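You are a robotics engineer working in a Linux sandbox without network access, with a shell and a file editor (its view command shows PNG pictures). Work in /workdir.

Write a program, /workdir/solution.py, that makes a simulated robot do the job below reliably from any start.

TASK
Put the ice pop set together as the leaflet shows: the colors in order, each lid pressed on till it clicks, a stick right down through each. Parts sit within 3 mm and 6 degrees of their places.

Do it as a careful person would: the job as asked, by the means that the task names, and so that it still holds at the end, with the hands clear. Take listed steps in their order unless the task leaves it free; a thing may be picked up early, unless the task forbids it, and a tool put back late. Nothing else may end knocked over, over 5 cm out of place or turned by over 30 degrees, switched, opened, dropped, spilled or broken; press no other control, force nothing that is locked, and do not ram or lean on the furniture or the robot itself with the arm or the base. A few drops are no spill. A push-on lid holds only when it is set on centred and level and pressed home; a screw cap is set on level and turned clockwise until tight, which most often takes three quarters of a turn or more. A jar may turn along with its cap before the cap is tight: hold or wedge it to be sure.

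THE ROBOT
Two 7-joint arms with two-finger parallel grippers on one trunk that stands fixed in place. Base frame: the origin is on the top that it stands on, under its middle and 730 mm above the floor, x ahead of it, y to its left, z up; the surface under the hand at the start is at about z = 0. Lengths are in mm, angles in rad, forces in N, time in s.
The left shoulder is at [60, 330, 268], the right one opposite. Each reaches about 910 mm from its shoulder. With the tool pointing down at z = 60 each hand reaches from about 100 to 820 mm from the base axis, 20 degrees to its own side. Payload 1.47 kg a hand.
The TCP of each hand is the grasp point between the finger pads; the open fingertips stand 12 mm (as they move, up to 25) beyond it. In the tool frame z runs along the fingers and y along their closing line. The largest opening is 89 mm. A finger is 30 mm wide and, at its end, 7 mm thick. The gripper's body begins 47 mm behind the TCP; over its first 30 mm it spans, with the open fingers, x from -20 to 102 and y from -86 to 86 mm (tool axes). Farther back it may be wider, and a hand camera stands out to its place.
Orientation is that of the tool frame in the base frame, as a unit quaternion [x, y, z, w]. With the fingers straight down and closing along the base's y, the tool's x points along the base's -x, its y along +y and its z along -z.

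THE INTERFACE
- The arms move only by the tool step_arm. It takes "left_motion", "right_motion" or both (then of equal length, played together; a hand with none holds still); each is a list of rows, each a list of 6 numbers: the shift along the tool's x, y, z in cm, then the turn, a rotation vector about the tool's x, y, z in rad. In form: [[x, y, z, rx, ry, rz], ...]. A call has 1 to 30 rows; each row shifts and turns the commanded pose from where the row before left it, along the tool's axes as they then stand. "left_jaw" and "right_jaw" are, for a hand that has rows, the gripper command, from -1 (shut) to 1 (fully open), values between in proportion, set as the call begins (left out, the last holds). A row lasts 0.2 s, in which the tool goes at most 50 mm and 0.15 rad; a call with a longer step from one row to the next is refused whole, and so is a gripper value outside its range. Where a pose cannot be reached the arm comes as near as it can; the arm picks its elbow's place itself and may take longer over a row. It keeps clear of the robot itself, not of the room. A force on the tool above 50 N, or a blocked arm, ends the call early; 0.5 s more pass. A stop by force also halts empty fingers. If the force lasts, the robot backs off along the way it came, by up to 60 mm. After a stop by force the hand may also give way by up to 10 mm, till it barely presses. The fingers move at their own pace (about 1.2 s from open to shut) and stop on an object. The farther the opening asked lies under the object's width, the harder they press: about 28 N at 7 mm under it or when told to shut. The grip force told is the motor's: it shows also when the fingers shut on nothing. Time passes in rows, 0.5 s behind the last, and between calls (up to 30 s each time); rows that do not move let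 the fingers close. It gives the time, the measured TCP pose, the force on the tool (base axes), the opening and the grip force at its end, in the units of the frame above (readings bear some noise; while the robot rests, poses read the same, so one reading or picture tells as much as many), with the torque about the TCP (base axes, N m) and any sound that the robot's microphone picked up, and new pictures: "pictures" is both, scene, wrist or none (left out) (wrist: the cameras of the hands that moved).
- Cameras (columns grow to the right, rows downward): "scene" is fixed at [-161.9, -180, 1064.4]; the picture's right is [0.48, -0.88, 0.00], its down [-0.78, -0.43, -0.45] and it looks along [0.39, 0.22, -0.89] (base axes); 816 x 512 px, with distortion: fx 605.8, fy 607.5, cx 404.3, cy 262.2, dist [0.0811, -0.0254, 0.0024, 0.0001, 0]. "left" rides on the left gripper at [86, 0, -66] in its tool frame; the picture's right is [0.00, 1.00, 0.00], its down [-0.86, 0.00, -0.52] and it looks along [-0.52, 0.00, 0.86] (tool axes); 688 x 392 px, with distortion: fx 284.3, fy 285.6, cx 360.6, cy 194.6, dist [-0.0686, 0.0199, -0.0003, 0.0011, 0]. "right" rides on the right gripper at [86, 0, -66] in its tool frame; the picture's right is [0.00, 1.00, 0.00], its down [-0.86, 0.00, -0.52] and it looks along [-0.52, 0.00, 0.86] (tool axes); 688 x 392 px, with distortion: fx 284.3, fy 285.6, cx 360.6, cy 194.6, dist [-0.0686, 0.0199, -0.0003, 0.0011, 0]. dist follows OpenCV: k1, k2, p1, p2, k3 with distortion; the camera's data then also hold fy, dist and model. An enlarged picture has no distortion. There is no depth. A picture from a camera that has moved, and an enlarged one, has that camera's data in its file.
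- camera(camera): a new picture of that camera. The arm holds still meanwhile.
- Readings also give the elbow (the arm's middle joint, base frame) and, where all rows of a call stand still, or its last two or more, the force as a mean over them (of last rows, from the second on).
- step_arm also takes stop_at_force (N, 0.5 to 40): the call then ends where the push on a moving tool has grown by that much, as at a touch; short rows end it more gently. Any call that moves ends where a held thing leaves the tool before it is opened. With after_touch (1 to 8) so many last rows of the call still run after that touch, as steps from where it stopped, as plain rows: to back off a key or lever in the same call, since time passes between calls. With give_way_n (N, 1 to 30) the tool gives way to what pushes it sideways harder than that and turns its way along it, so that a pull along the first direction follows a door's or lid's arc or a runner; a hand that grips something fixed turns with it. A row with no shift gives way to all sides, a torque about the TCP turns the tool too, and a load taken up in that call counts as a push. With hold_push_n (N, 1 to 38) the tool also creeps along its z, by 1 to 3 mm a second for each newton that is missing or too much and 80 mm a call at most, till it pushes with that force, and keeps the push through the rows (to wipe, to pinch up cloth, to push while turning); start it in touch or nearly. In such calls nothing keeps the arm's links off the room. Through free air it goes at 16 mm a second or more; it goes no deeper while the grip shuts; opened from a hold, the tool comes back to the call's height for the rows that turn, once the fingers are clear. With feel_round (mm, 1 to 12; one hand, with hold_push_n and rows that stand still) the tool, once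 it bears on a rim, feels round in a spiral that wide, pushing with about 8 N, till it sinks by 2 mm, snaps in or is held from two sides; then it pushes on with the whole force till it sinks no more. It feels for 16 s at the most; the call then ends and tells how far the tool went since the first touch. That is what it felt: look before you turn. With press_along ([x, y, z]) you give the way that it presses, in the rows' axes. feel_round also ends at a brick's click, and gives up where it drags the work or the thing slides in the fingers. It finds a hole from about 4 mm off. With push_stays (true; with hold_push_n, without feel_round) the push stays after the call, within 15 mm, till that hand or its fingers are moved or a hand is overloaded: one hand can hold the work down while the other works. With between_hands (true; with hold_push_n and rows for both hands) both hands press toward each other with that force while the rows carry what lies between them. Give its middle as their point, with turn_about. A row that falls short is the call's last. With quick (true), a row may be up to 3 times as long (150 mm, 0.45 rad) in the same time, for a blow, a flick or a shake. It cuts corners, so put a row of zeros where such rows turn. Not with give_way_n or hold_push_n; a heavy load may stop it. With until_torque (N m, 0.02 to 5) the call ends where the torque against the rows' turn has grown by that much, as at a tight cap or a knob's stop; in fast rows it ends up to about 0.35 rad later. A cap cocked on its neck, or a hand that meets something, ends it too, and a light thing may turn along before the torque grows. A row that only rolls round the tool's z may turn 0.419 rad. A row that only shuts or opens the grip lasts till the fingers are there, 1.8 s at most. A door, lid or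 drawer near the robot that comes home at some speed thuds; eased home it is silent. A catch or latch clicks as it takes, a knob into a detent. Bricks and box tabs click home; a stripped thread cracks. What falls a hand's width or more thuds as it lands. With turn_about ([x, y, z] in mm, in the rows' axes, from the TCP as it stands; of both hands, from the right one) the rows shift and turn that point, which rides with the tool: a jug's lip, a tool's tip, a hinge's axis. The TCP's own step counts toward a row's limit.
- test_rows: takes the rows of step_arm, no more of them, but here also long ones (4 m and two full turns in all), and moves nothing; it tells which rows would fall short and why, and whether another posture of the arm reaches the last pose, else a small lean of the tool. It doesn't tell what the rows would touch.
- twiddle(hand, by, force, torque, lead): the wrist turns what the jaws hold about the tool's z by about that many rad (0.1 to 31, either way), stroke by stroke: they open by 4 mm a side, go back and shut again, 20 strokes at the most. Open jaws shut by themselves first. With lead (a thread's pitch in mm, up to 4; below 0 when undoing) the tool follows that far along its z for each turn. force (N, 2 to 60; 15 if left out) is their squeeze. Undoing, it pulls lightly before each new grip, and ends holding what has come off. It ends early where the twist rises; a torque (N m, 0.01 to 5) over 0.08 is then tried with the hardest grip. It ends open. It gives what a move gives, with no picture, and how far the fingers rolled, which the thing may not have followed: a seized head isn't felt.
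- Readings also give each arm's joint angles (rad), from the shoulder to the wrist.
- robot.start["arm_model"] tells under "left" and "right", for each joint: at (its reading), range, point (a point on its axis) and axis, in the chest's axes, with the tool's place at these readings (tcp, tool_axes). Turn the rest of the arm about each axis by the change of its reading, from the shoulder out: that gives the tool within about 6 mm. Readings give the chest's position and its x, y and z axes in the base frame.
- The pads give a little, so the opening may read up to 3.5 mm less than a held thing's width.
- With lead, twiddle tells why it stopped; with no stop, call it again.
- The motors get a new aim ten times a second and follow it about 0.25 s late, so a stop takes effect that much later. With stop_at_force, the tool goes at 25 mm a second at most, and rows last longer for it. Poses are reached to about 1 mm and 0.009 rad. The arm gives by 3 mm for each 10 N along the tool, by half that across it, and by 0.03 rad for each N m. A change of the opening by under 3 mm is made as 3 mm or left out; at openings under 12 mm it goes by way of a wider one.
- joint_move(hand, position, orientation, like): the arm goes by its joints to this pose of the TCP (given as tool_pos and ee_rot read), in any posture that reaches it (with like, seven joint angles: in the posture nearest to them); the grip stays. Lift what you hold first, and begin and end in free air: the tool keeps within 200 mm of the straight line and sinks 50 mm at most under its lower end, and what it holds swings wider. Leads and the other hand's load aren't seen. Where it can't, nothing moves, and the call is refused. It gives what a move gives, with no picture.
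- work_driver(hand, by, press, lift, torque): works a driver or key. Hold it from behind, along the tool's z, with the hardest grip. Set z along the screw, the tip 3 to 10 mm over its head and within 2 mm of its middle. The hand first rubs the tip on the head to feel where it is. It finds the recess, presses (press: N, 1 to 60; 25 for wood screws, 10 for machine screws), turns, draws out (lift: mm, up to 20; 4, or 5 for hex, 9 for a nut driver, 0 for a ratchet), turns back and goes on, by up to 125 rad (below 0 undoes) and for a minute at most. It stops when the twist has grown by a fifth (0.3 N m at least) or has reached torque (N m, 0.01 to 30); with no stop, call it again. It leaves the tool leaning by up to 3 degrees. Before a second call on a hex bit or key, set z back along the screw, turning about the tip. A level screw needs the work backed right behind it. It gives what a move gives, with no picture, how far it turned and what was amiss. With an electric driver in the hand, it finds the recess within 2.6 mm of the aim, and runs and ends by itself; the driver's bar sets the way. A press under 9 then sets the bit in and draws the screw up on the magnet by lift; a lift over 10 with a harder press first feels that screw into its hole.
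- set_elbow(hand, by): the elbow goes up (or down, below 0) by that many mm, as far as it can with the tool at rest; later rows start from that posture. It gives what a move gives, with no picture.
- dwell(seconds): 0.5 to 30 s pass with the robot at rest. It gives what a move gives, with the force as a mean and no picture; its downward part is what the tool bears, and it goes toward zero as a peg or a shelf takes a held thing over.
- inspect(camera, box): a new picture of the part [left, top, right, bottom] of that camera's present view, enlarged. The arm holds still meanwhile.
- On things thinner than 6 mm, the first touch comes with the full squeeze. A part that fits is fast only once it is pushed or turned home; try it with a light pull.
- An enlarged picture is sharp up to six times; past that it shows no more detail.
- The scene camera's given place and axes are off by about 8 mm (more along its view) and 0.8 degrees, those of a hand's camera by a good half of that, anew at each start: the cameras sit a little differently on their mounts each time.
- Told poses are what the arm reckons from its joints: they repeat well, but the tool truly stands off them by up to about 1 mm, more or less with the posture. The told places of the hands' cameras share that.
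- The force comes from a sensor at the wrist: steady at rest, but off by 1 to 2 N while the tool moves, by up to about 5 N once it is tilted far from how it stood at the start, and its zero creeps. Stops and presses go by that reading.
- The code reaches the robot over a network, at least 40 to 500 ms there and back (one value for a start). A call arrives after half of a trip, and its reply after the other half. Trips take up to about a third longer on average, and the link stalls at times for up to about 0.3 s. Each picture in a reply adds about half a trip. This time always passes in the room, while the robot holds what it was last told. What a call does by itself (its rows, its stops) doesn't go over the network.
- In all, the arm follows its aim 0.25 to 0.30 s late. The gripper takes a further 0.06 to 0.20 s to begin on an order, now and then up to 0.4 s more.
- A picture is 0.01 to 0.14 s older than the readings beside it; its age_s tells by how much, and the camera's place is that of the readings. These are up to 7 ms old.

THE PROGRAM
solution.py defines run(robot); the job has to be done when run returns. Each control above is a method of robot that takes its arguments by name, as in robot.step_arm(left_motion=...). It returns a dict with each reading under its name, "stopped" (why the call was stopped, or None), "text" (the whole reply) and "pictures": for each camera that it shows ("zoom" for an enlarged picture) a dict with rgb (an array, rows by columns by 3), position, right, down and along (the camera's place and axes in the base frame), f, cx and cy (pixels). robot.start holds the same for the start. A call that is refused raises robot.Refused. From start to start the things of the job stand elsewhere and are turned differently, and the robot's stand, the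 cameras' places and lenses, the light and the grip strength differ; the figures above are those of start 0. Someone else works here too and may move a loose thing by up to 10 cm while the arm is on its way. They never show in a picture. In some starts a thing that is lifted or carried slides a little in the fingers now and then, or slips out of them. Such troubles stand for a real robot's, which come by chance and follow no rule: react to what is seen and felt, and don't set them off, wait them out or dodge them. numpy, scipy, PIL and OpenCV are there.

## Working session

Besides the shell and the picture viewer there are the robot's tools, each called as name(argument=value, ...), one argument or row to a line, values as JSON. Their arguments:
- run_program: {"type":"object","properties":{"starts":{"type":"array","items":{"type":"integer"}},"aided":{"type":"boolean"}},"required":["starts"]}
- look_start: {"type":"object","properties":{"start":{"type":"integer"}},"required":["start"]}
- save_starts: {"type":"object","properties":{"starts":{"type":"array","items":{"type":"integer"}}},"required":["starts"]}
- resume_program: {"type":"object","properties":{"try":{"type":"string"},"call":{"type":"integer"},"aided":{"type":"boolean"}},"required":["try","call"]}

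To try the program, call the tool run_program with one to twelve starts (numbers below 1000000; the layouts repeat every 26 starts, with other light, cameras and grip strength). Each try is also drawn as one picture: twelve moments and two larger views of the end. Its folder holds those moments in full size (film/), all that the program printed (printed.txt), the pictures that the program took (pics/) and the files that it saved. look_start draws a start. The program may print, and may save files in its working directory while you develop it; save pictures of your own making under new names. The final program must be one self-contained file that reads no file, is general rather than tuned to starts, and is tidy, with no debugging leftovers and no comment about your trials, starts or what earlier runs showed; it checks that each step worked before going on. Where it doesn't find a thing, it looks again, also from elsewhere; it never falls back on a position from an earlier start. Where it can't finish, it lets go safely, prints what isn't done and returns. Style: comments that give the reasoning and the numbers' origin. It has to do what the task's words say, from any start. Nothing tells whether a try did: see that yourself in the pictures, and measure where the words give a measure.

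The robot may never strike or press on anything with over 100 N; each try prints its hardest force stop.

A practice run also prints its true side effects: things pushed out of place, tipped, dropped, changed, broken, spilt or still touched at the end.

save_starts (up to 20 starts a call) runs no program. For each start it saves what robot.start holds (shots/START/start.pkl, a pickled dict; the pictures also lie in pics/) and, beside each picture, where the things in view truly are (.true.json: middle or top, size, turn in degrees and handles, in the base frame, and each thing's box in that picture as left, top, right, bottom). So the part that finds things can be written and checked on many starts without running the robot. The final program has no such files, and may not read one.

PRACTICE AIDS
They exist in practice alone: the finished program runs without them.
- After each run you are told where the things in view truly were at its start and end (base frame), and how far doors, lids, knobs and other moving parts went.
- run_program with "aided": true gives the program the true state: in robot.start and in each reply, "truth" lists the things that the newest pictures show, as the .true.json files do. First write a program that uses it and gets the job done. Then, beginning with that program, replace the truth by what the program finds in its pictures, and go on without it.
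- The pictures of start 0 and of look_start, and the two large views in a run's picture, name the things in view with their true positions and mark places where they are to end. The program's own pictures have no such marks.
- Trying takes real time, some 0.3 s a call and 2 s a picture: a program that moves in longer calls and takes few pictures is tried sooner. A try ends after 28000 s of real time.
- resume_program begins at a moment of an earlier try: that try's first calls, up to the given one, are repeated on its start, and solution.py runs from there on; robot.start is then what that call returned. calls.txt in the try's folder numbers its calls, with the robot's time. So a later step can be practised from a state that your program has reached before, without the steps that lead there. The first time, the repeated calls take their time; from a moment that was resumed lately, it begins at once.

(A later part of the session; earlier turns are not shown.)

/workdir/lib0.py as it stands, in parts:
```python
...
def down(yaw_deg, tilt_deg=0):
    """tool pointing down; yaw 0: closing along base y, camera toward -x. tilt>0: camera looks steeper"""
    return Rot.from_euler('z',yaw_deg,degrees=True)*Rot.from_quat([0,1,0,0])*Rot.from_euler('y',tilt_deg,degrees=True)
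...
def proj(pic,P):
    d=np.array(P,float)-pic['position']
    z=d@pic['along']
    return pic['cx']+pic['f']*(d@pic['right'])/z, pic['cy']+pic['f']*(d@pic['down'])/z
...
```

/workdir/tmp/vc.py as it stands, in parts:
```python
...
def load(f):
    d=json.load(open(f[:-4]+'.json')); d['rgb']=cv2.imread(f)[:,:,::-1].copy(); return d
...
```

View /workdir/tmp/a.png

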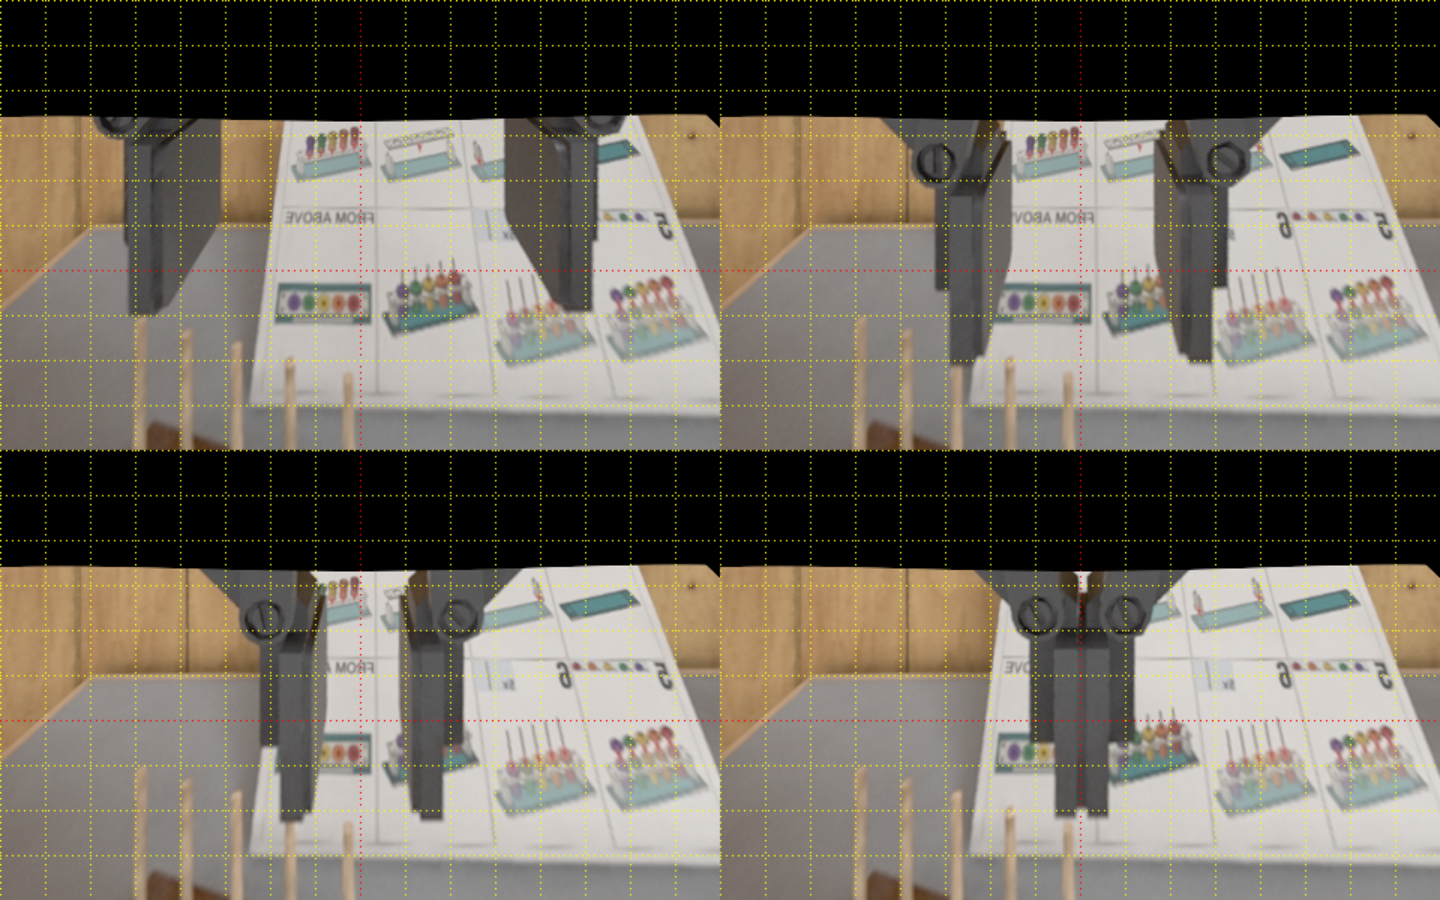

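View /workdir/tmp/b.png

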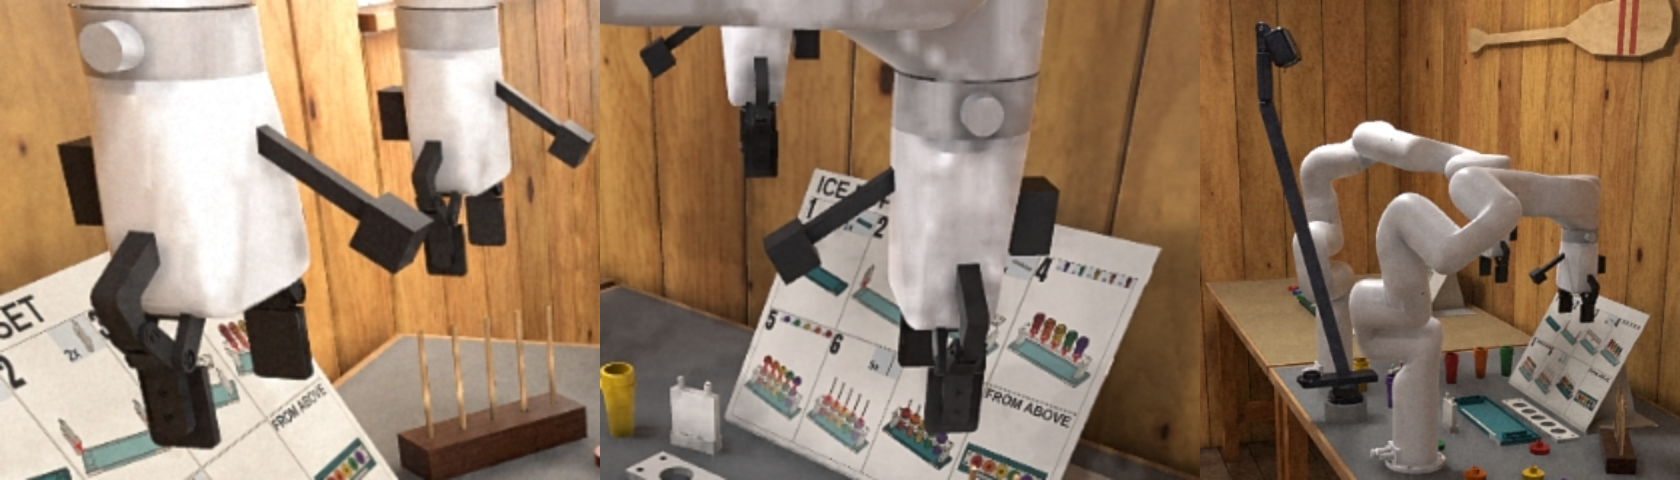

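```bash
mkdir -p /workdir/src && cd /workdir && cat > src/a_geometry.py <<'E'
"""Puts the ice pop set together: stands, rack plate, molds, lids, sticks, as on the leaflet.

Everything is found by fitting models of the parts to the hand cameras' pictures. The two arms
disagree by a millimetre or more, so the hand that carries a part also measures its seat.
Lengths are in mm, angles in degrees (joint angles in rad), poses are 4 x 4 matrices.
"""
import itertools

import cv2
import numpy as np
from scipy import ndimage
from scipy.spatial.transform import Rotation

HANDS = ("left", "right")
UP = np.array([0.0, 0.0, 1.0])


class Trouble(Exception):
    """A step did not work; the message says which."""


# ---------------------------------------------------------------------------------------------
# Frames
# ---------------------------------------------------------------------------------------------

def frame(at=(0, 0, 0), yaw=0.0, pitch=0.0, roll=0.0):
    pose = np.eye(4)
    pose[:3, :3] = Rotation.from_euler("ZYX", [yaw, pitch, roll], degrees=True).as_matrix()
    pose[:3, 3] = at
    return pose


def screw(step):
    """The pose of six numbers: a shift and a rotation vector."""
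    pose = np.eye(4)
    pose[:3, :3] = Rotation.from_rotvec(step[3:], degrees=True).as_matrix()
    pose[:3, 3] = step[:3]
    return pose


def inverse(pose):
    return np.linalg.inv(pose)


def carry(pose, points):
    return np.asarray(points, float) @ pose[:3, :3].T + pose[:3, 3]


def shifted(pose, by):
    return frame(by) @ pose


def yaw_of(pose):
    return np.degrees(np.arctan2(pose[1, 0], pose[0, 0]))


def lean_of(pose):
    """The angle between the pose's z and straight up."""
    return np.degrees(np.arccos(np.clip(pose[2, 2], -1, 1)))


def distance(a, b):
    return np.linalg.norm(a[:3, 3] - b[:3, 3])


def angle_between(a, b):
    return np.degrees(Rotation.from_matrix(a[:3, :3].T @ b[:3, :3]).magnitude())


def wrapped(angle, period=360.0):
    return (angle + period / 2) % period - period / 2


def unit(vectors):
    return vectors / np.maximum(np.linalg.norm(vectors, axis=-1, keepdims=True), 1e-9)


def tool_down(at, yaw=0.0, tilt=0.0):
    """Fingers down. At yaw 0 the camera is on the -x side; at tilt 31 it looks straight down."""
    return frame(at, yaw, 180.0 + tilt)


# ---------------------------------------------------------------------------------------------
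# Shapes: unions of convex pieces, for outlines in pictures and for clearance
# ---------------------------------------------------------------------------------------------

class Piece:
    """A convex piece: its corners, and an upright prism with round corners that encloses it."""

    def __init__(self, corners, middle, half, radius=0.0):
        self.corners = np.array(corners, float)
        self.middle = np.array(middle, float)
        self.size = np.array([*half, radius], float)


def box(x, y, z):
    spans = np.array([x, y, z], float)
    return Piece(list(itertools.product(*spans)), spans.mean(1), abs(np.diff(spans))[:, 0] / 2)


def ring(radius, z, centre=(0, 0), count=40):
    turn = np.arange(count) * 2 * np.pi / count
    return np.c_[centre[0] + radius * np.cos(turn), centre[1] + radius * np.sin(turn),
                 np.full(count, float(z))]


def lathe(*profile, centre=(0, 0)):
    """A turned piece from a convex profile of (radius, z)."""
    radii, heights = np.array(profile, float).T
    return Piece(np.vstack([ring(r, z, centre) for r, z in profile]),
                 (*centre, (heights.min() + heights.max()) / 2),
                 (0, 0, np.ptp(heights) / 2), radii.max())


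def outline(x, y, z):
    """A level rectangle, counter-clockwise from above."""
    return np.array([[x[0], y[0], z], [x[1], y[0], z], [x[1], y[1], z], [x[0], y[1], z]], float)


class Shape:
    """pieces make the silhouette; marks are (paint, loop): level loops of edges inside it,
    with that paint to their left as seen from above; holes are loops that one sees through."""

    def __init__(self, pieces, marks=(), holes=(), period=0.0, silhouette=True):
        self.pieces, self.marks, self.holes = pieces, marks, holes
        self.period = period            # it looks the same after this turn; 0 if it is round
        self.silhouette = silhouette
        self.corners = np.vstack([piece.corners for piece in pieces])
        self.low, self.high = self.corners.min(0), self.corners.max(0)
        self.middle = (self.low + self.high) / 2
        self.radius = np.linalg.norm(self.corners - self.middle, axis=1).max()


class Solids:
    """Prisms standing in the base frame; tells how far points are from them."""

    def __init__(self, placed):
        pieces = [(pose @ frame(piece.middle), piece.size)
                  for shape, pose in placed for piece in shape.pieces]
        self.into = np.array([inverse(pose) for pose, _ in pieces]).reshape(-1, 4, 4)
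        self.size = np.array([size for _, size in pieces]).reshape(-1, 4)

    def distance(self, points, within=60.0):
        flat = points.reshape(-1, 3)
        nearest = np.full(len(flat), float(within))
        for into, (a, b, c, radius) in zip(self.into, self.size):
            local = abs(carry(into, flat)) - (a, b, c)
            near = np.flatnonzero((local[:, 2] < within) & (local[:, 0] < within + radius)
                                  & (local[:, 1] < within + radius))
            x, y, z = local[near].T
            side = (np.hypot(np.maximum(x, 0), np.maximum(y, 0))
                    + np.minimum(np.maximum(x, y), 0) - radius)
            gap = (np.hypot(np.maximum(side, 0), np.maximum(z, 0))
                   + np.minimum(np.maximum(side, z), 0))
            nearest[near] = np.minimum(nearest[near], gap)
        return nearest.reshape(points.shape[:-1])


# The parts' sizes come from enlarged pictures of them, taken from several sides. Each has its
# origin in the middle of its underside. The tray's white strip is on its -y side, so along its
# +x the colours follow as the leaflet's view from above shows them.
COLOURS = ("red", "orange", "yellow", "green", "purple")
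PITCH = 50.0                    # between the molds
SOCKET_X, PEG_Y = 138.0, 17.0   # the stands' places in the tray, their pegs' places on them
TRAY_FLOOR, SOCKET_TOP = 4.0, 18.0
STAND_TOP, PEG_TOP = 68.0, 82.0
PLATE_TOP = 10.0
COLLAR_UNDERSIDE, COLLAR_TOP, MOLD_TOP = 62.0, 66.0, 80.0
LID_DECK, LID_TOP = 12.0, 24.0
STICK_LENGTH, STICK_PITCH = 135.0, 36.0
BLOCK_TOP, BLOCK_HOLE_FLOOR = 30.0, 5.0

STRIP = outline((-100, 100), (-45.5, -33.5), TRAY_FLOOR + 0.4)
TRAY = Shape([box((-160, 160), (-50, 50), (0, 12))]
             + [box((x - 13.5, x + 13.5), (-31.5, 31.5), (4, SOCKET_TOP))
                for x in (-SOCKET_X, SOCKET_X)],
             marks=[("white", STRIP)], holes=[STRIP], period=360)
STAND = Shape([box((-10, 10), (-28, 28), (0, 16)), box((-6, 6), (-28, 28), (16, STAND_TOP))]
              + [lathe((3.5, STAND_TOP), (3.5, 80.8), (2.3, PEG_TOP), centre=(0, y))
                 for y in (-PEG_Y, PEG_Y)],
              marks=[("white", outline((-5.8, 5.8), (-27.8, 27.8), STAND_TOP))], period=180)
PLATE_HOLES = ([ring(18.23, PLATE_TOP, (PITCH * i, 0))[::-1] for i in range(-2, 3)]
               + [ring(4.2, PLATE_TOP, (x, y), 16)[::-1]
                  for x in (-SOCKET_X, SOCKET_X) for y in (-PEG_Y, PEG_Y)])
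PLATE = Shape([box((-150, 150), (-28, 28), (0, PLATE_TOP))],
              marks=[("white", loop) for loop in
                     PLATE_HOLES + [outline((-150, 150), (-28.1, 28.1), PLATE_TOP)]],
              holes=PLATE_HOLES[:5], period=180, silhouette=False)
MOLD = Shape([lathe((13, 0), (17.5, COLLAR_UNDERSIDE)),
              lathe((21.5, COLLAR_UNDERSIDE), (21.5, COLLAR_TOP)),
              lathe((18.5, COLLAR_TOP), (18.5, 79), (17.5, MOLD_TOP))],
             marks=[("light", ring(14.7, MOLD_TOP)[::-1])])
LID = Shape([lathe((22, 0), (22, LID_DECK)), lathe((8, LID_DECK), (8, LID_TOP))],
            marks=[("light", ring(3.5, 22, count=20)[::-1])])
STICK = Shape([lathe((2.4, 0), (3, 0.6), (3, STICK_LENGTH - 0.6), (2.4, STICK_LENGTH))])
BLOCK = Shape([box((-93, 93), (-30, 30), (0, BLOCK_TOP))], period=180)
# The leaflet's board, 300 up its slope; it leans back by 29 degrees, toward its frame's +x.
BOARD = Shape([box((0, 4), (-202, 202), (0, 302))], period=360)
BOARD_LEAN = 29.0


def fingertip_reach(gap):
    """How far the fingertips stand beyond the TCP: they swing on links 55 mm long."""
    return np.sqrt(55.0 ** 2 - (gap / 2 - 9.0) ** 2) - 30.0


def finger_shape(gap):
    """Pads, their backs, knuckles and links, in the tool frame."""
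    tip = fingertip_reach(gap)
    return Shape([box((-wide, wide), (side * (gap / 2 + inner), side * (gap / 2 + outer)),
                      (tip - start, tip - end))
                  for side in (-1, 1) for wide, inner, outer, start, end in
                  ((15, 0, 7, 40, 0), (10, 5, 12, 45, 14), (13, 0, 17, 58, 39),
                   (13, -4, 32, 75, 53))])
E
cat > src/b_vision.py <<'E'


# ---------------------------------------------------------------------------------------------
# Pictures
# ---------------------------------------------------------------------------------------------

# Each paint's hue and how far it strays in light and shade, once the table is made gray.
HUES = {"red": (1, 9), "orange": (22, 8), "yellow": (46, 11), "green": (135, 22),
        "purple": (272, 25), "teal": (186, 18), "brown": (18, 14), "wood": (30, 12)}
TOOL_TO_CAMERA = frame((86.5, 0, -67), 0, -31.1) @ frame(yaw=90)   # as the robot tells it


def smoothstep(values, low, high):
    return np.clip((values - low) / (high - low), 0, 1)


class View:
    """A picture with its camera. mount is the camera's true pose in its told one; gray is the
    table's colour, which a wide picture measures for itself."""

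    def __init__(self, picture, mount, gap, gray=None):
        self.told = np.eye(4)
        axes = np.column_stack([picture[name] for name in ("right", "down", "along")])
        self.told[:3, :3] = Rotation.from_matrix(axes).as_matrix()
        self.told[:3, 3] = picture["position"]
        self.focal = np.array([picture["f"], picture.get("fy", picture["f"])])
        self.centre = np.array([picture["cx"], picture["cy"]])
        self.lens = np.array(picture.get("dist", np.zeros(5)), float)
        self.height, self.width = picture["rgb"].shape[:2]
        self.fingers = finger_shape(gap)
        self.tool = self.told @ inverse(TOOL_TO_CAMERA)
        self.remount(mount)
        self.clear = ~cv2.dilate(self.draw(self.fingers, self.tool),
                                 np.ones((3, 3)), iterations=int(self.focal[0] / 30)).astype(bool)
        rgb = cv2.GaussianBlur(picture["rgb"].astype(np.float32), (0, 0), 0.8)
        self.gray = self._table_colour(rgb) if gray is None else gray
        self.rgb = rgb / self.gray.astype(np.float32)          # the table is now about (1, 1, 1)
        self.hue, self.saturation, self.value = cv2.split(cv2.cvtColor(self.rgb, cv2.COLOR_RGB2HSV))
        self._maps = {}

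    def remount(self, mount):
        self.pose = self.told @ mount
        self.eye = self.pose[:3, 3]

    def _table_colour(self, rgb):
        """The table is the commonest gray; the paper is twice as light, the fingers are black."""
        pixels = rgb[self.clear][::7]
        top = pixels.max(1)
        grays = pixels[(np.ptp(pixels, axis=1) < 0.26 * top) & (top > 45) & (top < 165)]
        if len(grays) < 100:
            return np.full(3, 100.0)
        level = grays.mean(1)
        return np.median(grays[abs(level / np.percentile(level, 40) - 1) < 0.25], axis=0)

    def project(self, points):
        local = (points - self.eye) @ self.pose[:3, :3]
        x, y = np.moveaxis(local[..., :2] / np.maximum(local[..., 2:], 5.0), -1, 0)
        k1, k2, p1, p2 = self.lens[:4]
        r = np.minimum(x * x + y * y, 2.5)      # the lens formula holds within the picture only
        gain = 1 + r * (k1 + r * k2)
        bent = np.stack([x * gain + 2 * p1 * x * y * (r < 2.5) + p2 * (r + 2 * x * x) * (r < 2.5),
                         y * gain + p1 * (r + 2 * y * y) * (r < 2.5) + 2 * p2 * x * y * (r < 2.5)], -1)
        return bent * self.focal + self.centre

    def onto(self, pixels, z):
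        """Where the pixels' rays meet the level z."""
        matrix = np.array([[self.focal[0], 0, self.centre[0]], [0, self.focal[1], self.centre[1]],
                           [0, 0, 1]])
        flat = cv2.undistortPoints(np.array(pixels, float).reshape(-1, 1, 2), matrix, self.lens)
        rays = np.c_[flat[:, 0], np.ones(len(flat))] @ self.pose[:3, :3].T
        return self.eye + rays * ((z - self.eye[2]) / np.minimum(rays[:, 2], -1e-3))[:, None]

    def inside(self, pixels, margin=0):
        return ((pixels >= margin) & (pixels <= (self.width - 1 - margin,
                                                 self.height - 1 - margin))).all(-1)

    def scale_at(self, point):
        """Pixels to the mm at that point."""
        return self.focal[0] / max((point - self.eye) @ self.pose[:3, 2], 30.0)

    def draw(self, shape, pose, window=None):
        """The shape's silhouette as a mask of the picture, or of a (left, top, right, bottom)."""
        left, top, right, bottom = window or (0, 0, self.width, self.height)
        mask = np.zeros((bottom - top, right - left), np.uint8)
        loops = [(piece.corners, 1) for piece in shape.pieces] + [(h, 0) for h in shape.holes]
        for corners, paint in loops:
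            pixels = np.clip(self.project(carry(pose, corners)) - (left, top), -4000, 4000)
            cv2.fillConvexPoly(mask, cv2.convexHull(np.rint(pixels * 16).astype(np.int32)),
                               paint, shift=4)
        return mask

    def _hue_match(self, paint):
        hue, spread = HUES[paint]
        return 1 / (1 + (wrapped(self.hue - hue) / (1.2 * spread)) ** 4)

    def likeness(self, paint):
        """How much each pixel looks like that paint, from 0 to 1."""
        if ("likeness", paint) not in self._maps:
            if paint == "white":
                like = smoothstep(self.rgb.min(2), 1.1, 1.45) * smoothstep(-self.saturation, -0.35, -0.25)
            else:
                like = self._hue_match(paint) * smoothstep(self.value, 0.08, 0.16)
                if paint == "brown":
                    like *= smoothstep(self.saturation, 0.2, 0.35) * smoothstep(-self.value, -1.15, -0.85)
                elif paint in COLOURS[:3]:
                    like *= smoothstep(self.saturation, 0.4, 0.6)
                else:
                    like *= smoothstep(self.saturation, 0.2, 0.35)
            self._maps["likeness", paint] = like.astype(np.float32)
        return self._maps["likeness", paint]

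    def amount(self, paint):
        """A picture that grows in proportion to that paint, so its edges are in the right place."""
        if ("amount", paint) not in self._maps:
            if paint == "white":
                amount = self.rgb.min(2)
            elif paint == "light":
                amount = self.value
            elif paint == "any":
                amount = self.rgb
            else:
                amount = self._hue_match(paint) * self.saturation * self.value
            self._maps["amount", paint] = amount.astype(np.float32)
        return self._maps["amount", paint]

    def table_mask(self):
        level = cv2.GaussianBlur(self.value, (0, 0), 1.2)
        slope = np.hypot(*np.gradient(np.log(level + 0.05)))
        plain = (self.saturation < 0.2) & (level > 0.45) & (slope < 0.025) & self.clear
        labels, count = ndimage.label(plain)
        ids = 1 + np.flatnonzero(np.bincount(labels.ravel(), minlength=count + 1)[1:] > 1500)
        if not len(ids):
            return np.zeros_like(plain)
        return np.isin(labels, ids[np.array(ndimage.median(level, labels, ids)) < 1.35])


def find_walls(views):
    """The wall rises from the table's far edge, and the robot may stand at an angle to it. Every
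    edge of the table that faces within 70 degrees of straight ahead counts as a wall. Where
    such an edge is not in view, the farthest bit of table that is in view bounds the room.
    Gives a list of (outward normal, distance from the origin)."""
    tops, rims = [], []
    for view in views:
        table = view.table_mask()
        wood = (abs(wrapped(view.hue - 30)) < 14) & (view.saturation > 0.3) & (view.value > 0.9)
        beside = cv2.dilate(table.astype(np.uint8), np.ones((11, 11))).astype(bool)
        first = wood & ~cv2.erode(wood.astype(np.uint8), np.ones((3, 3))).astype(bool)
        for found, mask, stride in ((tops, table, 23), (rims, first & beside & view.clear, 1)):
            pixels = np.argwhere(mask)[::stride, ::-1]
            if len(pixels):
                points = view.onto(pixels, 0.0)
                found.append(points[np.linalg.norm(points - view.eye, axis=1) < 1100, :2])
    if not tops or not rims:
        return []
    tops, rims = np.vstack(tops), np.vstack(rims)

    def edge(angle):
        """The count of rim points on the best line that has no table beyond it, and its place."""
        normal = np.array([np.cos(np.radians(angle)), np.sin(np.radians(angle))])
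        bound = np.percentile(tops @ normal, 98)
        counts, places = np.histogram(rims @ normal, np.arange(bound - 20, bound + 300, 4.0))
        counts = np.convolve(counts, [1, 2, 1], "same")
        return counts.max(), places[counts.argmax()], normal, bound

    square = max(np.arange(0, 90, 0.5),
                 key=lambda angle: sum(edge(angle + 90 * k)[0] ** 2 for k in range(4)))
    walls = []
    for angle in wrapped(square + 90 * np.arange(4)):
        if abs(angle) < 70:
            count, place, normal, bound = edge(angle)
            walls.append((np.r_[normal, 0.0], place if count > 60 else bound))
    return walls
E
cat > tmp/t_wall.py <<'E'
import pickle,time
exec(open('src/a_geometry.py').read()+open('src/b_vision.py').read())
np.set_printoptions(precision=2,suppress=True)
for s in range(26):
    d=pickle.load(open(f'shots/{s}/start.pkl','rb'))
    vs=[View(d['pictures'][h],np.eye(4),88.8) for h in HANDS]
    f=lambda W:[(round(float(np.degrees(np.arctan2(n[1],n[0]))),1),round(float(o))) for n,o in W]
    print(s,f(find_walls(vs)),f(find_walls(vs[:1])),f(find_walls(vs[1:])),vs[0].gray,vs[1].gray, vs[0].tool[:3,3]-d['left_tool_pos'])
E
python3 tmp/t_wall.py
```

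```text
0 [(0.0, 697)] [(0.0, 696)] [(0.0, 698)] [101.56 100.12  96.13] [74.67 71.52 70.  ] [-0.07 -0.75  0.33]
1 [(1.0, 756)] [(0.5, 752)] [(0.5, 758)] [81.35 73.53 66.61] [83.98 78.7  69.37] [-0.38 -0.8   0.12]
2 [(-0.5, 740)] [(-1.0, 737)] [(0.0, 749)] [85.41 81.97 81.27] [94.98 93.07 93.68] [-0.54  0.18  0.13]
3 [(44.5, 588), (-45.5, 903)] [(45.5, 589), (-44.5, 923)] [(45.0, 603), (-45.0, 903)] [77.82 74.59 72.54] [88.53 88.46 87.25] [ 0.55 -0.82  0.37]
4 [(-0.5, 755)] [(-0.5, 733)] [(0.0, 754)] [137.43 124.78 114.  ] [110.01  96.57  87.04] [-0.52 -0.18  0.43]
5 [(0.0, 754)] [(-0.5, 751)] [(0.5, 752)] [77.43 76.96 76.8 ] [96.44 88.3  80.59] [ 0.77  0.23 -0.04]
6 [(45.0, 817), (-45.0, 901)] [(46.0, 875), (-44.0, 913)] [(45.0, 493), (-45.0, 901)] [92.04 90.14 83.08] [87.86 88.02 84.37] [-0.14  0.57 -0.15]
7 [(0.0, 752)] [(0.0, 749)] [(-0.5, 737)] [118.13 115.81 111.66] [102.22  99.92  96.8 ] [-0.45  0.03  0.2 ]
8 [(0.5, 746)] [(0.0, 754)] [(0.5, 747)] [87.81 86.33 80.58] [83.22 79.18 74.1 ] [0.64 0.5  0.05]
9 [(0.5, 750)] [(0.0, 746)] [(1.0, 742)] [90.94 85.26 75.75] [93.63 85.02 73.64] [0.51 0.84 0.35]
10 [(0.0, 740)] [(-0.5, 737)] [(1.0, 727)] [103.51 103.91  99.59] [92.22 86.29 80.08] [ 0.43 -0.16 -0.12]
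11 [(-1.0, 751)] [(0.0, 753)] [(-1.0, 750)] [88.61 83.95 78.97] [107.74 105.2  100.58] [ 0.52 -0.96  0.3 ]
12 [(45.5, 579), (-44.5, 998)] [(45.0, 587), (-45.0, 973)] [(45.5, 575), (-44.5, 996)] [95.13 96.67 94.02] [106.98 105.26 102.78] [-0.29  0.11  0.01]
13 [(0.0, 740)] [(1.0, 760)] [(0.0, 741)] [113.94 105.72  98.94] [97.51 87.58 79.74] [0.62 0.13 0.09]
14 [(-0.5, 741)] [(-0.5, 739)] [(0.0, 748)] [107.68 100.21  90.08] [86.97 82.3  75.54] [-0.64  0.07  0.17]
15 [(0.0, 751)] [(-1.0, 744)] [(0.0, 750)] [96.68 93.38 86.69] [85.86 80.67 71.59] [ 0.26 -0.23  0.28]
16 [(-0.5, 741)] [(0.0, 745)] [(0.0, 741)] [113.76 105.54  93.96] [85.   78.74 69.84] [-0.26  0.39 -0.05]
17 [(0.5, 755)] [(0.5, 756)] [(0.0, 747)] [95.83 92.77 89.48] [111.95 106.12 101.69] [0.96 0.36 0.45]
18 [(45.5, 591), (-44.5, 1018)] [(46.0, 590), (-44.0, 997)] [(45.5, 618), (-44.5, 1021)] [89.83 84.01 75.57] [99.41 94.14 84.77] [-0.62 -0.07  0.2 ]
19 [(-0.5, 746)] [(-0.5, 747)] [(-0.5, 747)] [82.88 76.79 71.38] [100.78  91.45  85.22] [ 0.32 -0.71  0.19]
20 [(-1.0, 742)] [(-0.5, 746)] [(0.5, 730)] [118.29 121.35 120.21] [113.5  114.42 112.6 ] [ 0.62 -0.53  0.03]
21 [(0.0, 746)] [(0.0, 746)] [(0.0, 745)] [92.85 92.05 87.42] [103.25 100.45  94.86] [ 0.87 -0.2  -0.17]
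22 [(-0.5, 750)] [(0.5, 761)] [(-0.5, 750)] [76.21 73.81 70.78] [72.03 66.35 60.59] [ 0.81 -0.52  0.25]
23 [(0.0, 743)] [(0.5, 759)] [(0.0, 742)] [92.23 85.14 82.32] [84.1  76.97 70.82] [-0.64 -0.35  0.05]
24 [(0.0, 750)] [(0.5, 755)] [(-0.5, 747)] [115.76 113.35 111.08] [105.01 105.69 103.  ] [0.85 0.56 0.36]
25 [(0.0, 748)] [(0.0, 742)] [(-0.5, 749)] [99.73 95.82 92.13] [88.73 87.67 83.7 ] [ 0.11 -0.5   0.11]
```

```bash
cd /workdir && ls -la . src tmp runs && cat src/a_geometry.py
```

```text
.:
total 48
drwxr-xr-x  8 agent agent 4096 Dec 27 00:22 .
drwxr-xr-x 22 root  root  4096 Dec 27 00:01 ..
-rw-r--r--  1 agent agent 3964 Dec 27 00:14 lib0.py
drwxr-xr-x  2 agent agent 4096 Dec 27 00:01 pics
-rw-r--r--  1 agent agent 1054 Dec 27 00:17 probe.py
drwxr-xr-x 10 agent agent 4096 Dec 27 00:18 runs
drwxr-xr-x 28 agent agent 4096 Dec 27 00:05 shots
-rw-r--r--  1 agent agent 5018 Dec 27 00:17 solution.py
drwxr-xr-x  2 agent agent 4096 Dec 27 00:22 src
drwxr-xr-x  3 agent agent 4096 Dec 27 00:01 start0
drwxr-xr-x  2 agent agent 4096 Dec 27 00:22 tmp

runs:
total 40
drwxr-xr-x 10 agent agent 4096 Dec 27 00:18 .
drwxr-xr-x  8 agent agent 4096 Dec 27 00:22 ..
drwxr-xr-x  3 agent agent 4096 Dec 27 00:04 002_start1
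drwxr-xr-x  4 agent agent 4096 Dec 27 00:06 004_start0
drwxr-xr-x  4 agent agent 4096 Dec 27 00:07 005_start0
drwxr-xr-x  4 agent agent 4096 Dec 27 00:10 006_start0
drwxr-xr-x  4 agent agent 4096 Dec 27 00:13 007_start0
drwxr-xr-x  4 agent agent 4096 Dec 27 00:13 008_start0
drwxr-xr-x  4 agent agent 4096 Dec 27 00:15 009_start0
drwxr-xr-x  4 agent agent 4096 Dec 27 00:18 010_start6

src:
total 32
drwxr-xr-x 2 agent agent 4096 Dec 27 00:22 .
drwxr-xr-x 8 agent agent 4096 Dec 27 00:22 ..
-rw-r--r-- 1 agent agent 8903 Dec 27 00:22 a_geometry.py
-rw-r--r-- 1 agent agent 8839 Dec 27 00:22 b_vision.py

tmp:
total 22076
drwxr-xr-x 2 agent agent    4096 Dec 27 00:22 .
drwxr-xr-x 8 agent agent    4096 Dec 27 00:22 ..
-rw-r--r-- 1 agent agent 1334095 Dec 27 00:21 a.png
-rw-r--r-- 1 agent agent 1209866 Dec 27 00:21 b.png
-rw-r--r-- 1 agent agent    1962 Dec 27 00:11 cal0.py
-rw-r--r-- 1 agent agent    3908 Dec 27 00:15 cal1.py
-rw-r--r-- 1 agent agent     954 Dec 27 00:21 fing.py
-rw-r--r-- 1 agent agent 4637718 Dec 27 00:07 l0.png
-rw-r--r-- 1 agent agent 4680788 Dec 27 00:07 l1.png
-rw-r--r-- 1 agent agent   64524 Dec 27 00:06 lay.pkl
-rw-r--r-- 1 agent agent     753 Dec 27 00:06 lay.py
-rw-r--r-- 1 agent agent     224 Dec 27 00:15 m0.npy
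-rw-r--r-- 1 agent agent 3632147 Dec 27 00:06 m0.png
-rw-r--r-- 1 agent agent 3722313 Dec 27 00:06 m1.png
-rw-r--r-- 1 agent agent 3257497 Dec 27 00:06 m2.png
-rw-r--r-- 1 agent agent     776 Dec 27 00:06 mont.py
-rw-r--r-- 1 agent agent     940 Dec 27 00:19 pole.py
-rw-r--r-- 1 agent agent     655 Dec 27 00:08 sheet.py
-rw-r--r-- 1 agent agent     503 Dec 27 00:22 t_wall.py
-rw-r--r-- 1 agent agent     854 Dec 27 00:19 tab.py
-rw-r--r-- 1 agent agent    2819 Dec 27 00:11 vc.py
"""Puts the ice pop set together: stands, rack plate, molds, lids, sticks, as on the leaflet.

Everything is found by fitting models of the parts to the hand cameras' pictures. The two arms
disagree by a millimetre or more, so the hand that carries a part also measures its seat.
Lengths are in mm, angles in degrees (joint angles in rad), poses are 4 x 4 matrices.
"""
import itertools

import cv2
import numpy as np
from scipy import ndimage
from scipy.spatial.transform import Rotation

HANDS = ("left", "right")
UP = np.array([0.0, 0.0, 1.0])


class Trouble(Exception):
    """A step did not work; the message says which."""


# ---------------------------------------------------------------------------------------------
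# Frames
# ---------------------------------------------------------------------------------------------

def frame(at=(0, 0, 0), yaw=0.0, pitch=0.0, roll=0.0):
    pose = np.eye(4)
    pose[:3, :3] = Rotation.from_euler("ZYX", [yaw, pitch, roll], degrees=True).as_matrix()
    pose[:3, 3] = at
    return pose


def screw(step):
    """The pose of six numbers: a shift and a rotation vector."""
    pose = np.eye(4)
    pose[:3, :3] = Rotation.from_rotvec(step[3:], degrees=True).as_matrix()
    pose[:3, 3] = step[:3]
    return pose


def inverse(pose):
    return np.linalg.inv(pose)


def carry(pose, points):
    return np.asarray(points, float) @ pose[:3, :3].T + pose[:3, 3]


def shifted(pose, by):
    return frame(by) @ pose


def yaw_of(pose):
    return np.degrees(np.arctan2(pose[1, 0], pose[0, 0]))


def lean_of(pose):
    """The angle between the pose's z and straight up."""
    return np.degrees(np.arccos(np.clip(pose[2, 2], -1, 1)))


def distance(a, b):
    return np.linalg.norm(a[:3, 3] - b[:3, 3])


def angle_between(a, b):
    return np.degrees(Rotation.from_matrix(a[:3, :3].T @ b[:3, :3]).magnitude())


def wrapped(angle, period=360.0):
    return (angle + period / 2) % period - period / 2


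def unit(vectors):
    return vectors / np.maximum(np.linalg.norm(vectors, axis=-1, keepdims=True), 1e-9)


def tool_down(at, yaw=0.0, tilt=0.0):
    """Fingers down. At yaw 0 the camera is on the -x side; at tilt 31 it looks straight down."""
    return frame(at, yaw, 180.0 + tilt)


# ---------------------------------------------------------------------------------------------
# Shapes: unions of convex pieces, for outlines in pictures and for clearance
# ---------------------------------------------------------------------------------------------

class Piece:
    """A convex piece: its corners, and an upright prism with round corners that encloses it."""

    def __init__(self, corners, middle, half, radius=0.0):
        self.corners = np.array(corners, float)
        self.middle = np.array(middle, float)
        self.size = np.array([*half, radius], float)


def box(x, y, z):
    spans = np.array([x, y, z], float)
    return Piece(list(itertools.product(*spans)), spans.mean(1), abs(np.diff(spans))[:, 0] / 2)


def ring(radius, z, centre=(0, 0), count=40):
    turn = np.arange(count) * 2 * np.pi / count
    return np.c_[centre[0] + radius * np.cos(turn), centre[1] + radius * np.sin(turn),
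                 np.full(count, float(z))]


def lathe(*profile, centre=(0, 0)):
    """A turned piece from a convex profile of (radius, z)."""
    radii, heights = np.array(profile, float).T
    return Piece(np.vstack([ring(r, z, centre) for r, z in profile]),
                 (*centre, (heights.min() + heights.max()) / 2),
                 (0, 0, np.ptp(heights) / 2), radii.max())


def outline(x, y, z):
    """A level rectangle, counter-clockwise from above."""
    return np.array([[x[0], y[0], z], [x[1], y[0], z], [x[1], y[1], z], [x[0], y[1], z]], float)


class Shape:
    """pieces make the silhouette; marks are (paint, loop): level loops of edges inside it,
    with that paint to their left as seen from above; holes are loops that one sees through."""

    def __init__(self, pieces, marks=(), holes=(), period=0.0, silhouette=True):
        self.pieces, self.marks, self.holes = pieces, marks, holes
        self.period = period            # it looks the same after this turn; 0 if it is round
        self.silhouette = silhouette
        self.corners = np.vstack([piece.corners for piece in pieces])
        self.low, self.high = self.corners.min(0), self.corners.max(0)
        self.middle = (self.low + self.high) / 2
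        self.radius = np.linalg.norm(self.corners - self.middle, axis=1).max()


class Solids:
    """Prisms standing in the base frame; tells how far points are from them."""

    def __init__(self, placed):
        pieces = [(pose @ frame(piece.middle), piece.size)
                  for shape, pose in placed for piece in shape.pieces]
        self.into = np.array([inverse(pose) for pose, _ in pieces]).reshape(-1, 4, 4)
        self.size = np.array([size for _, size in pieces]).reshape(-1, 4)

    def distance(self, points, within=60.0):
        flat = points.reshape(-1, 3)
        nearest = np.full(len(flat), float(within))
        for into, (a, b, c, radius) in zip(self.into, self.size):
            local = abs(carry(into, flat)) - (a, b, c)
            near = np.flatnonzero((local[:, 2] < within) & (local[:, 0] < within + radius)
                                  & (local[:, 1] < within + radius))
            x, y, z = local[near].T
            side = (np.hypot(np.maximum(x, 0), np.maximum(y, 0))
                    + np.minimum(np.maximum(x, y), 0) - radius)
            gap = (np.hypot(np.maximum(side, 0), np.maximum(z, 0))
                   + np.minimum(np.maximum(side, z), 0))
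            nearest[near] = np.minimum(nearest[near], gap)
        return nearest.reshape(points.shape[:-1])


# The parts' sizes come from enlarged pictures of them, taken from several sides. Each has its
# origin in the middle of its underside. The tray's white strip is on its -y side, so along its
# +x the colours follow as the leaflet's view from above shows them.
COLOURS = ("red", "orange", "yellow", "green", "purple")
PITCH = 50.0                    # between the molds
SOCKET_X, PEG_Y = 138.0, 17.0   # the stands' places in the tray, their pegs' places on them
TRAY_FLOOR, SOCKET_TOP = 4.0, 18.0
STAND_TOP, PEG_TOP = 68.0, 82.0
PLATE_TOP = 10.0
COLLAR_UNDERSIDE, COLLAR_TOP, MOLD_TOP = 62.0, 66.0, 80.0
LID_DECK, LID_TOP = 12.0, 24.0
STICK_LENGTH, STICK_PITCH = 135.0, 36.0
BLOCK_TOP, BLOCK_HOLE_FLOOR = 30.0, 5.0

STRIP = outline((-100, 100), (-45.5, -33.5), TRAY_FLOOR + 0.4)
TRAY = Shape([box((-160, 160), (-50, 50), (0, 12))]
             + [box((x - 13.5, x + 13.5), (-31.5, 31.5), (4, SOCKET_TOP))
                for x in (-SOCKET_X, SOCKET_X)],
             marks=[("white", STRIP)], holes=[STRIP], period=360)
STAND = Shape([box((-10, 10), (-28, 28), (0, 16)), box((-6, 6), (-28, 28), (16, STAND_TOP))]
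              + [lathe((3.5, STAND_TOP), (3.5, 80.8), (2.3, PEG_TOP), centre=(0, y))
                 for y in (-PEG_Y, PEG_Y)],
              marks=[("white", outline((-5.8, 5.8), (-27.8, 27.8), STAND_TOP))], period=180)
PLATE_HOLES = ([ring(18.23, PLATE_TOP, (PITCH * i, 0))[::-1] for i in range(-2, 3)]
               + [ring(4.2, PLATE_TOP, (x, y), 16)[::-1]
                  for x in (-SOCKET_X, SOCKET_X) for y in (-PEG_Y, PEG_Y)])
PLATE = Shape([box((-150, 150), (-28, 28), (0, PLATE_TOP))],
              marks=[("white", loop) for loop in
                     PLATE_HOLES + [outline((-150, 150), (-28.1, 28.1), PLATE_TOP)]],
              holes=PLATE_HOLES[:5], period=180, silhouette=False)
MOLD = Shape([lathe((13, 0), (17.5, COLLAR_UNDERSIDE)),
              lathe((21.5, COLLAR_UNDERSIDE), (21.5, COLLAR_TOP)),
              lathe((18.5, COLLAR_TOP), (18.5, 79), (17.5, MOLD_TOP))],
             marks=[("light", ring(14.7, MOLD_TOP)[::-1])])
LID = Shape([lathe((22, 0), (22, LID_DECK)), lathe((8, LID_DECK), (8, LID_TOP))],
            marks=[("light", ring(3.5, 22, count=20)[::-1])])
STICK = Shape([lathe((2.4, 0), (3, 0.6), (3, STICK_LENGTH - 0.6), (2.4, STICK_LENGTH))])
BLOCK = Shape([box((-93, 93), (-30, 30), (0, BLOCK_TOP))], period=180)
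# The leaflet's board, 300 up its slope; it leans back by 29 degrees, toward its frame's +x.
BOARD = Shape([box((0, 4), (-202, 202), (0, 302))], period=360)
BOARD_LEAN = 29.0


def fingertip_reach(gap):
    """How far the fingertips stand beyond the TCP: they swing on links 55 mm long."""
    return np.sqrt(55.0 ** 2 - (gap / 2 - 9.0) ** 2) - 30.0


def finger_shape(gap):
    """Pads, their backs, knuckles and links, in the tool frame."""
    tip = fingertip_reach(gap)
    return Shape([box((-wide, wide), (side * (gap / 2 + inner), side * (gap / 2 + outer)),
                      (tip - start, tip - end))
                  for side in (-1, 1) for wide, inner, outer, start, end in
                  ((15, 0, 7, 40, 0), (10, 5, 12, 45, 14), (13, 0, 17, 58, 39),
                   (13, -4, 32, 75, 53))])
```

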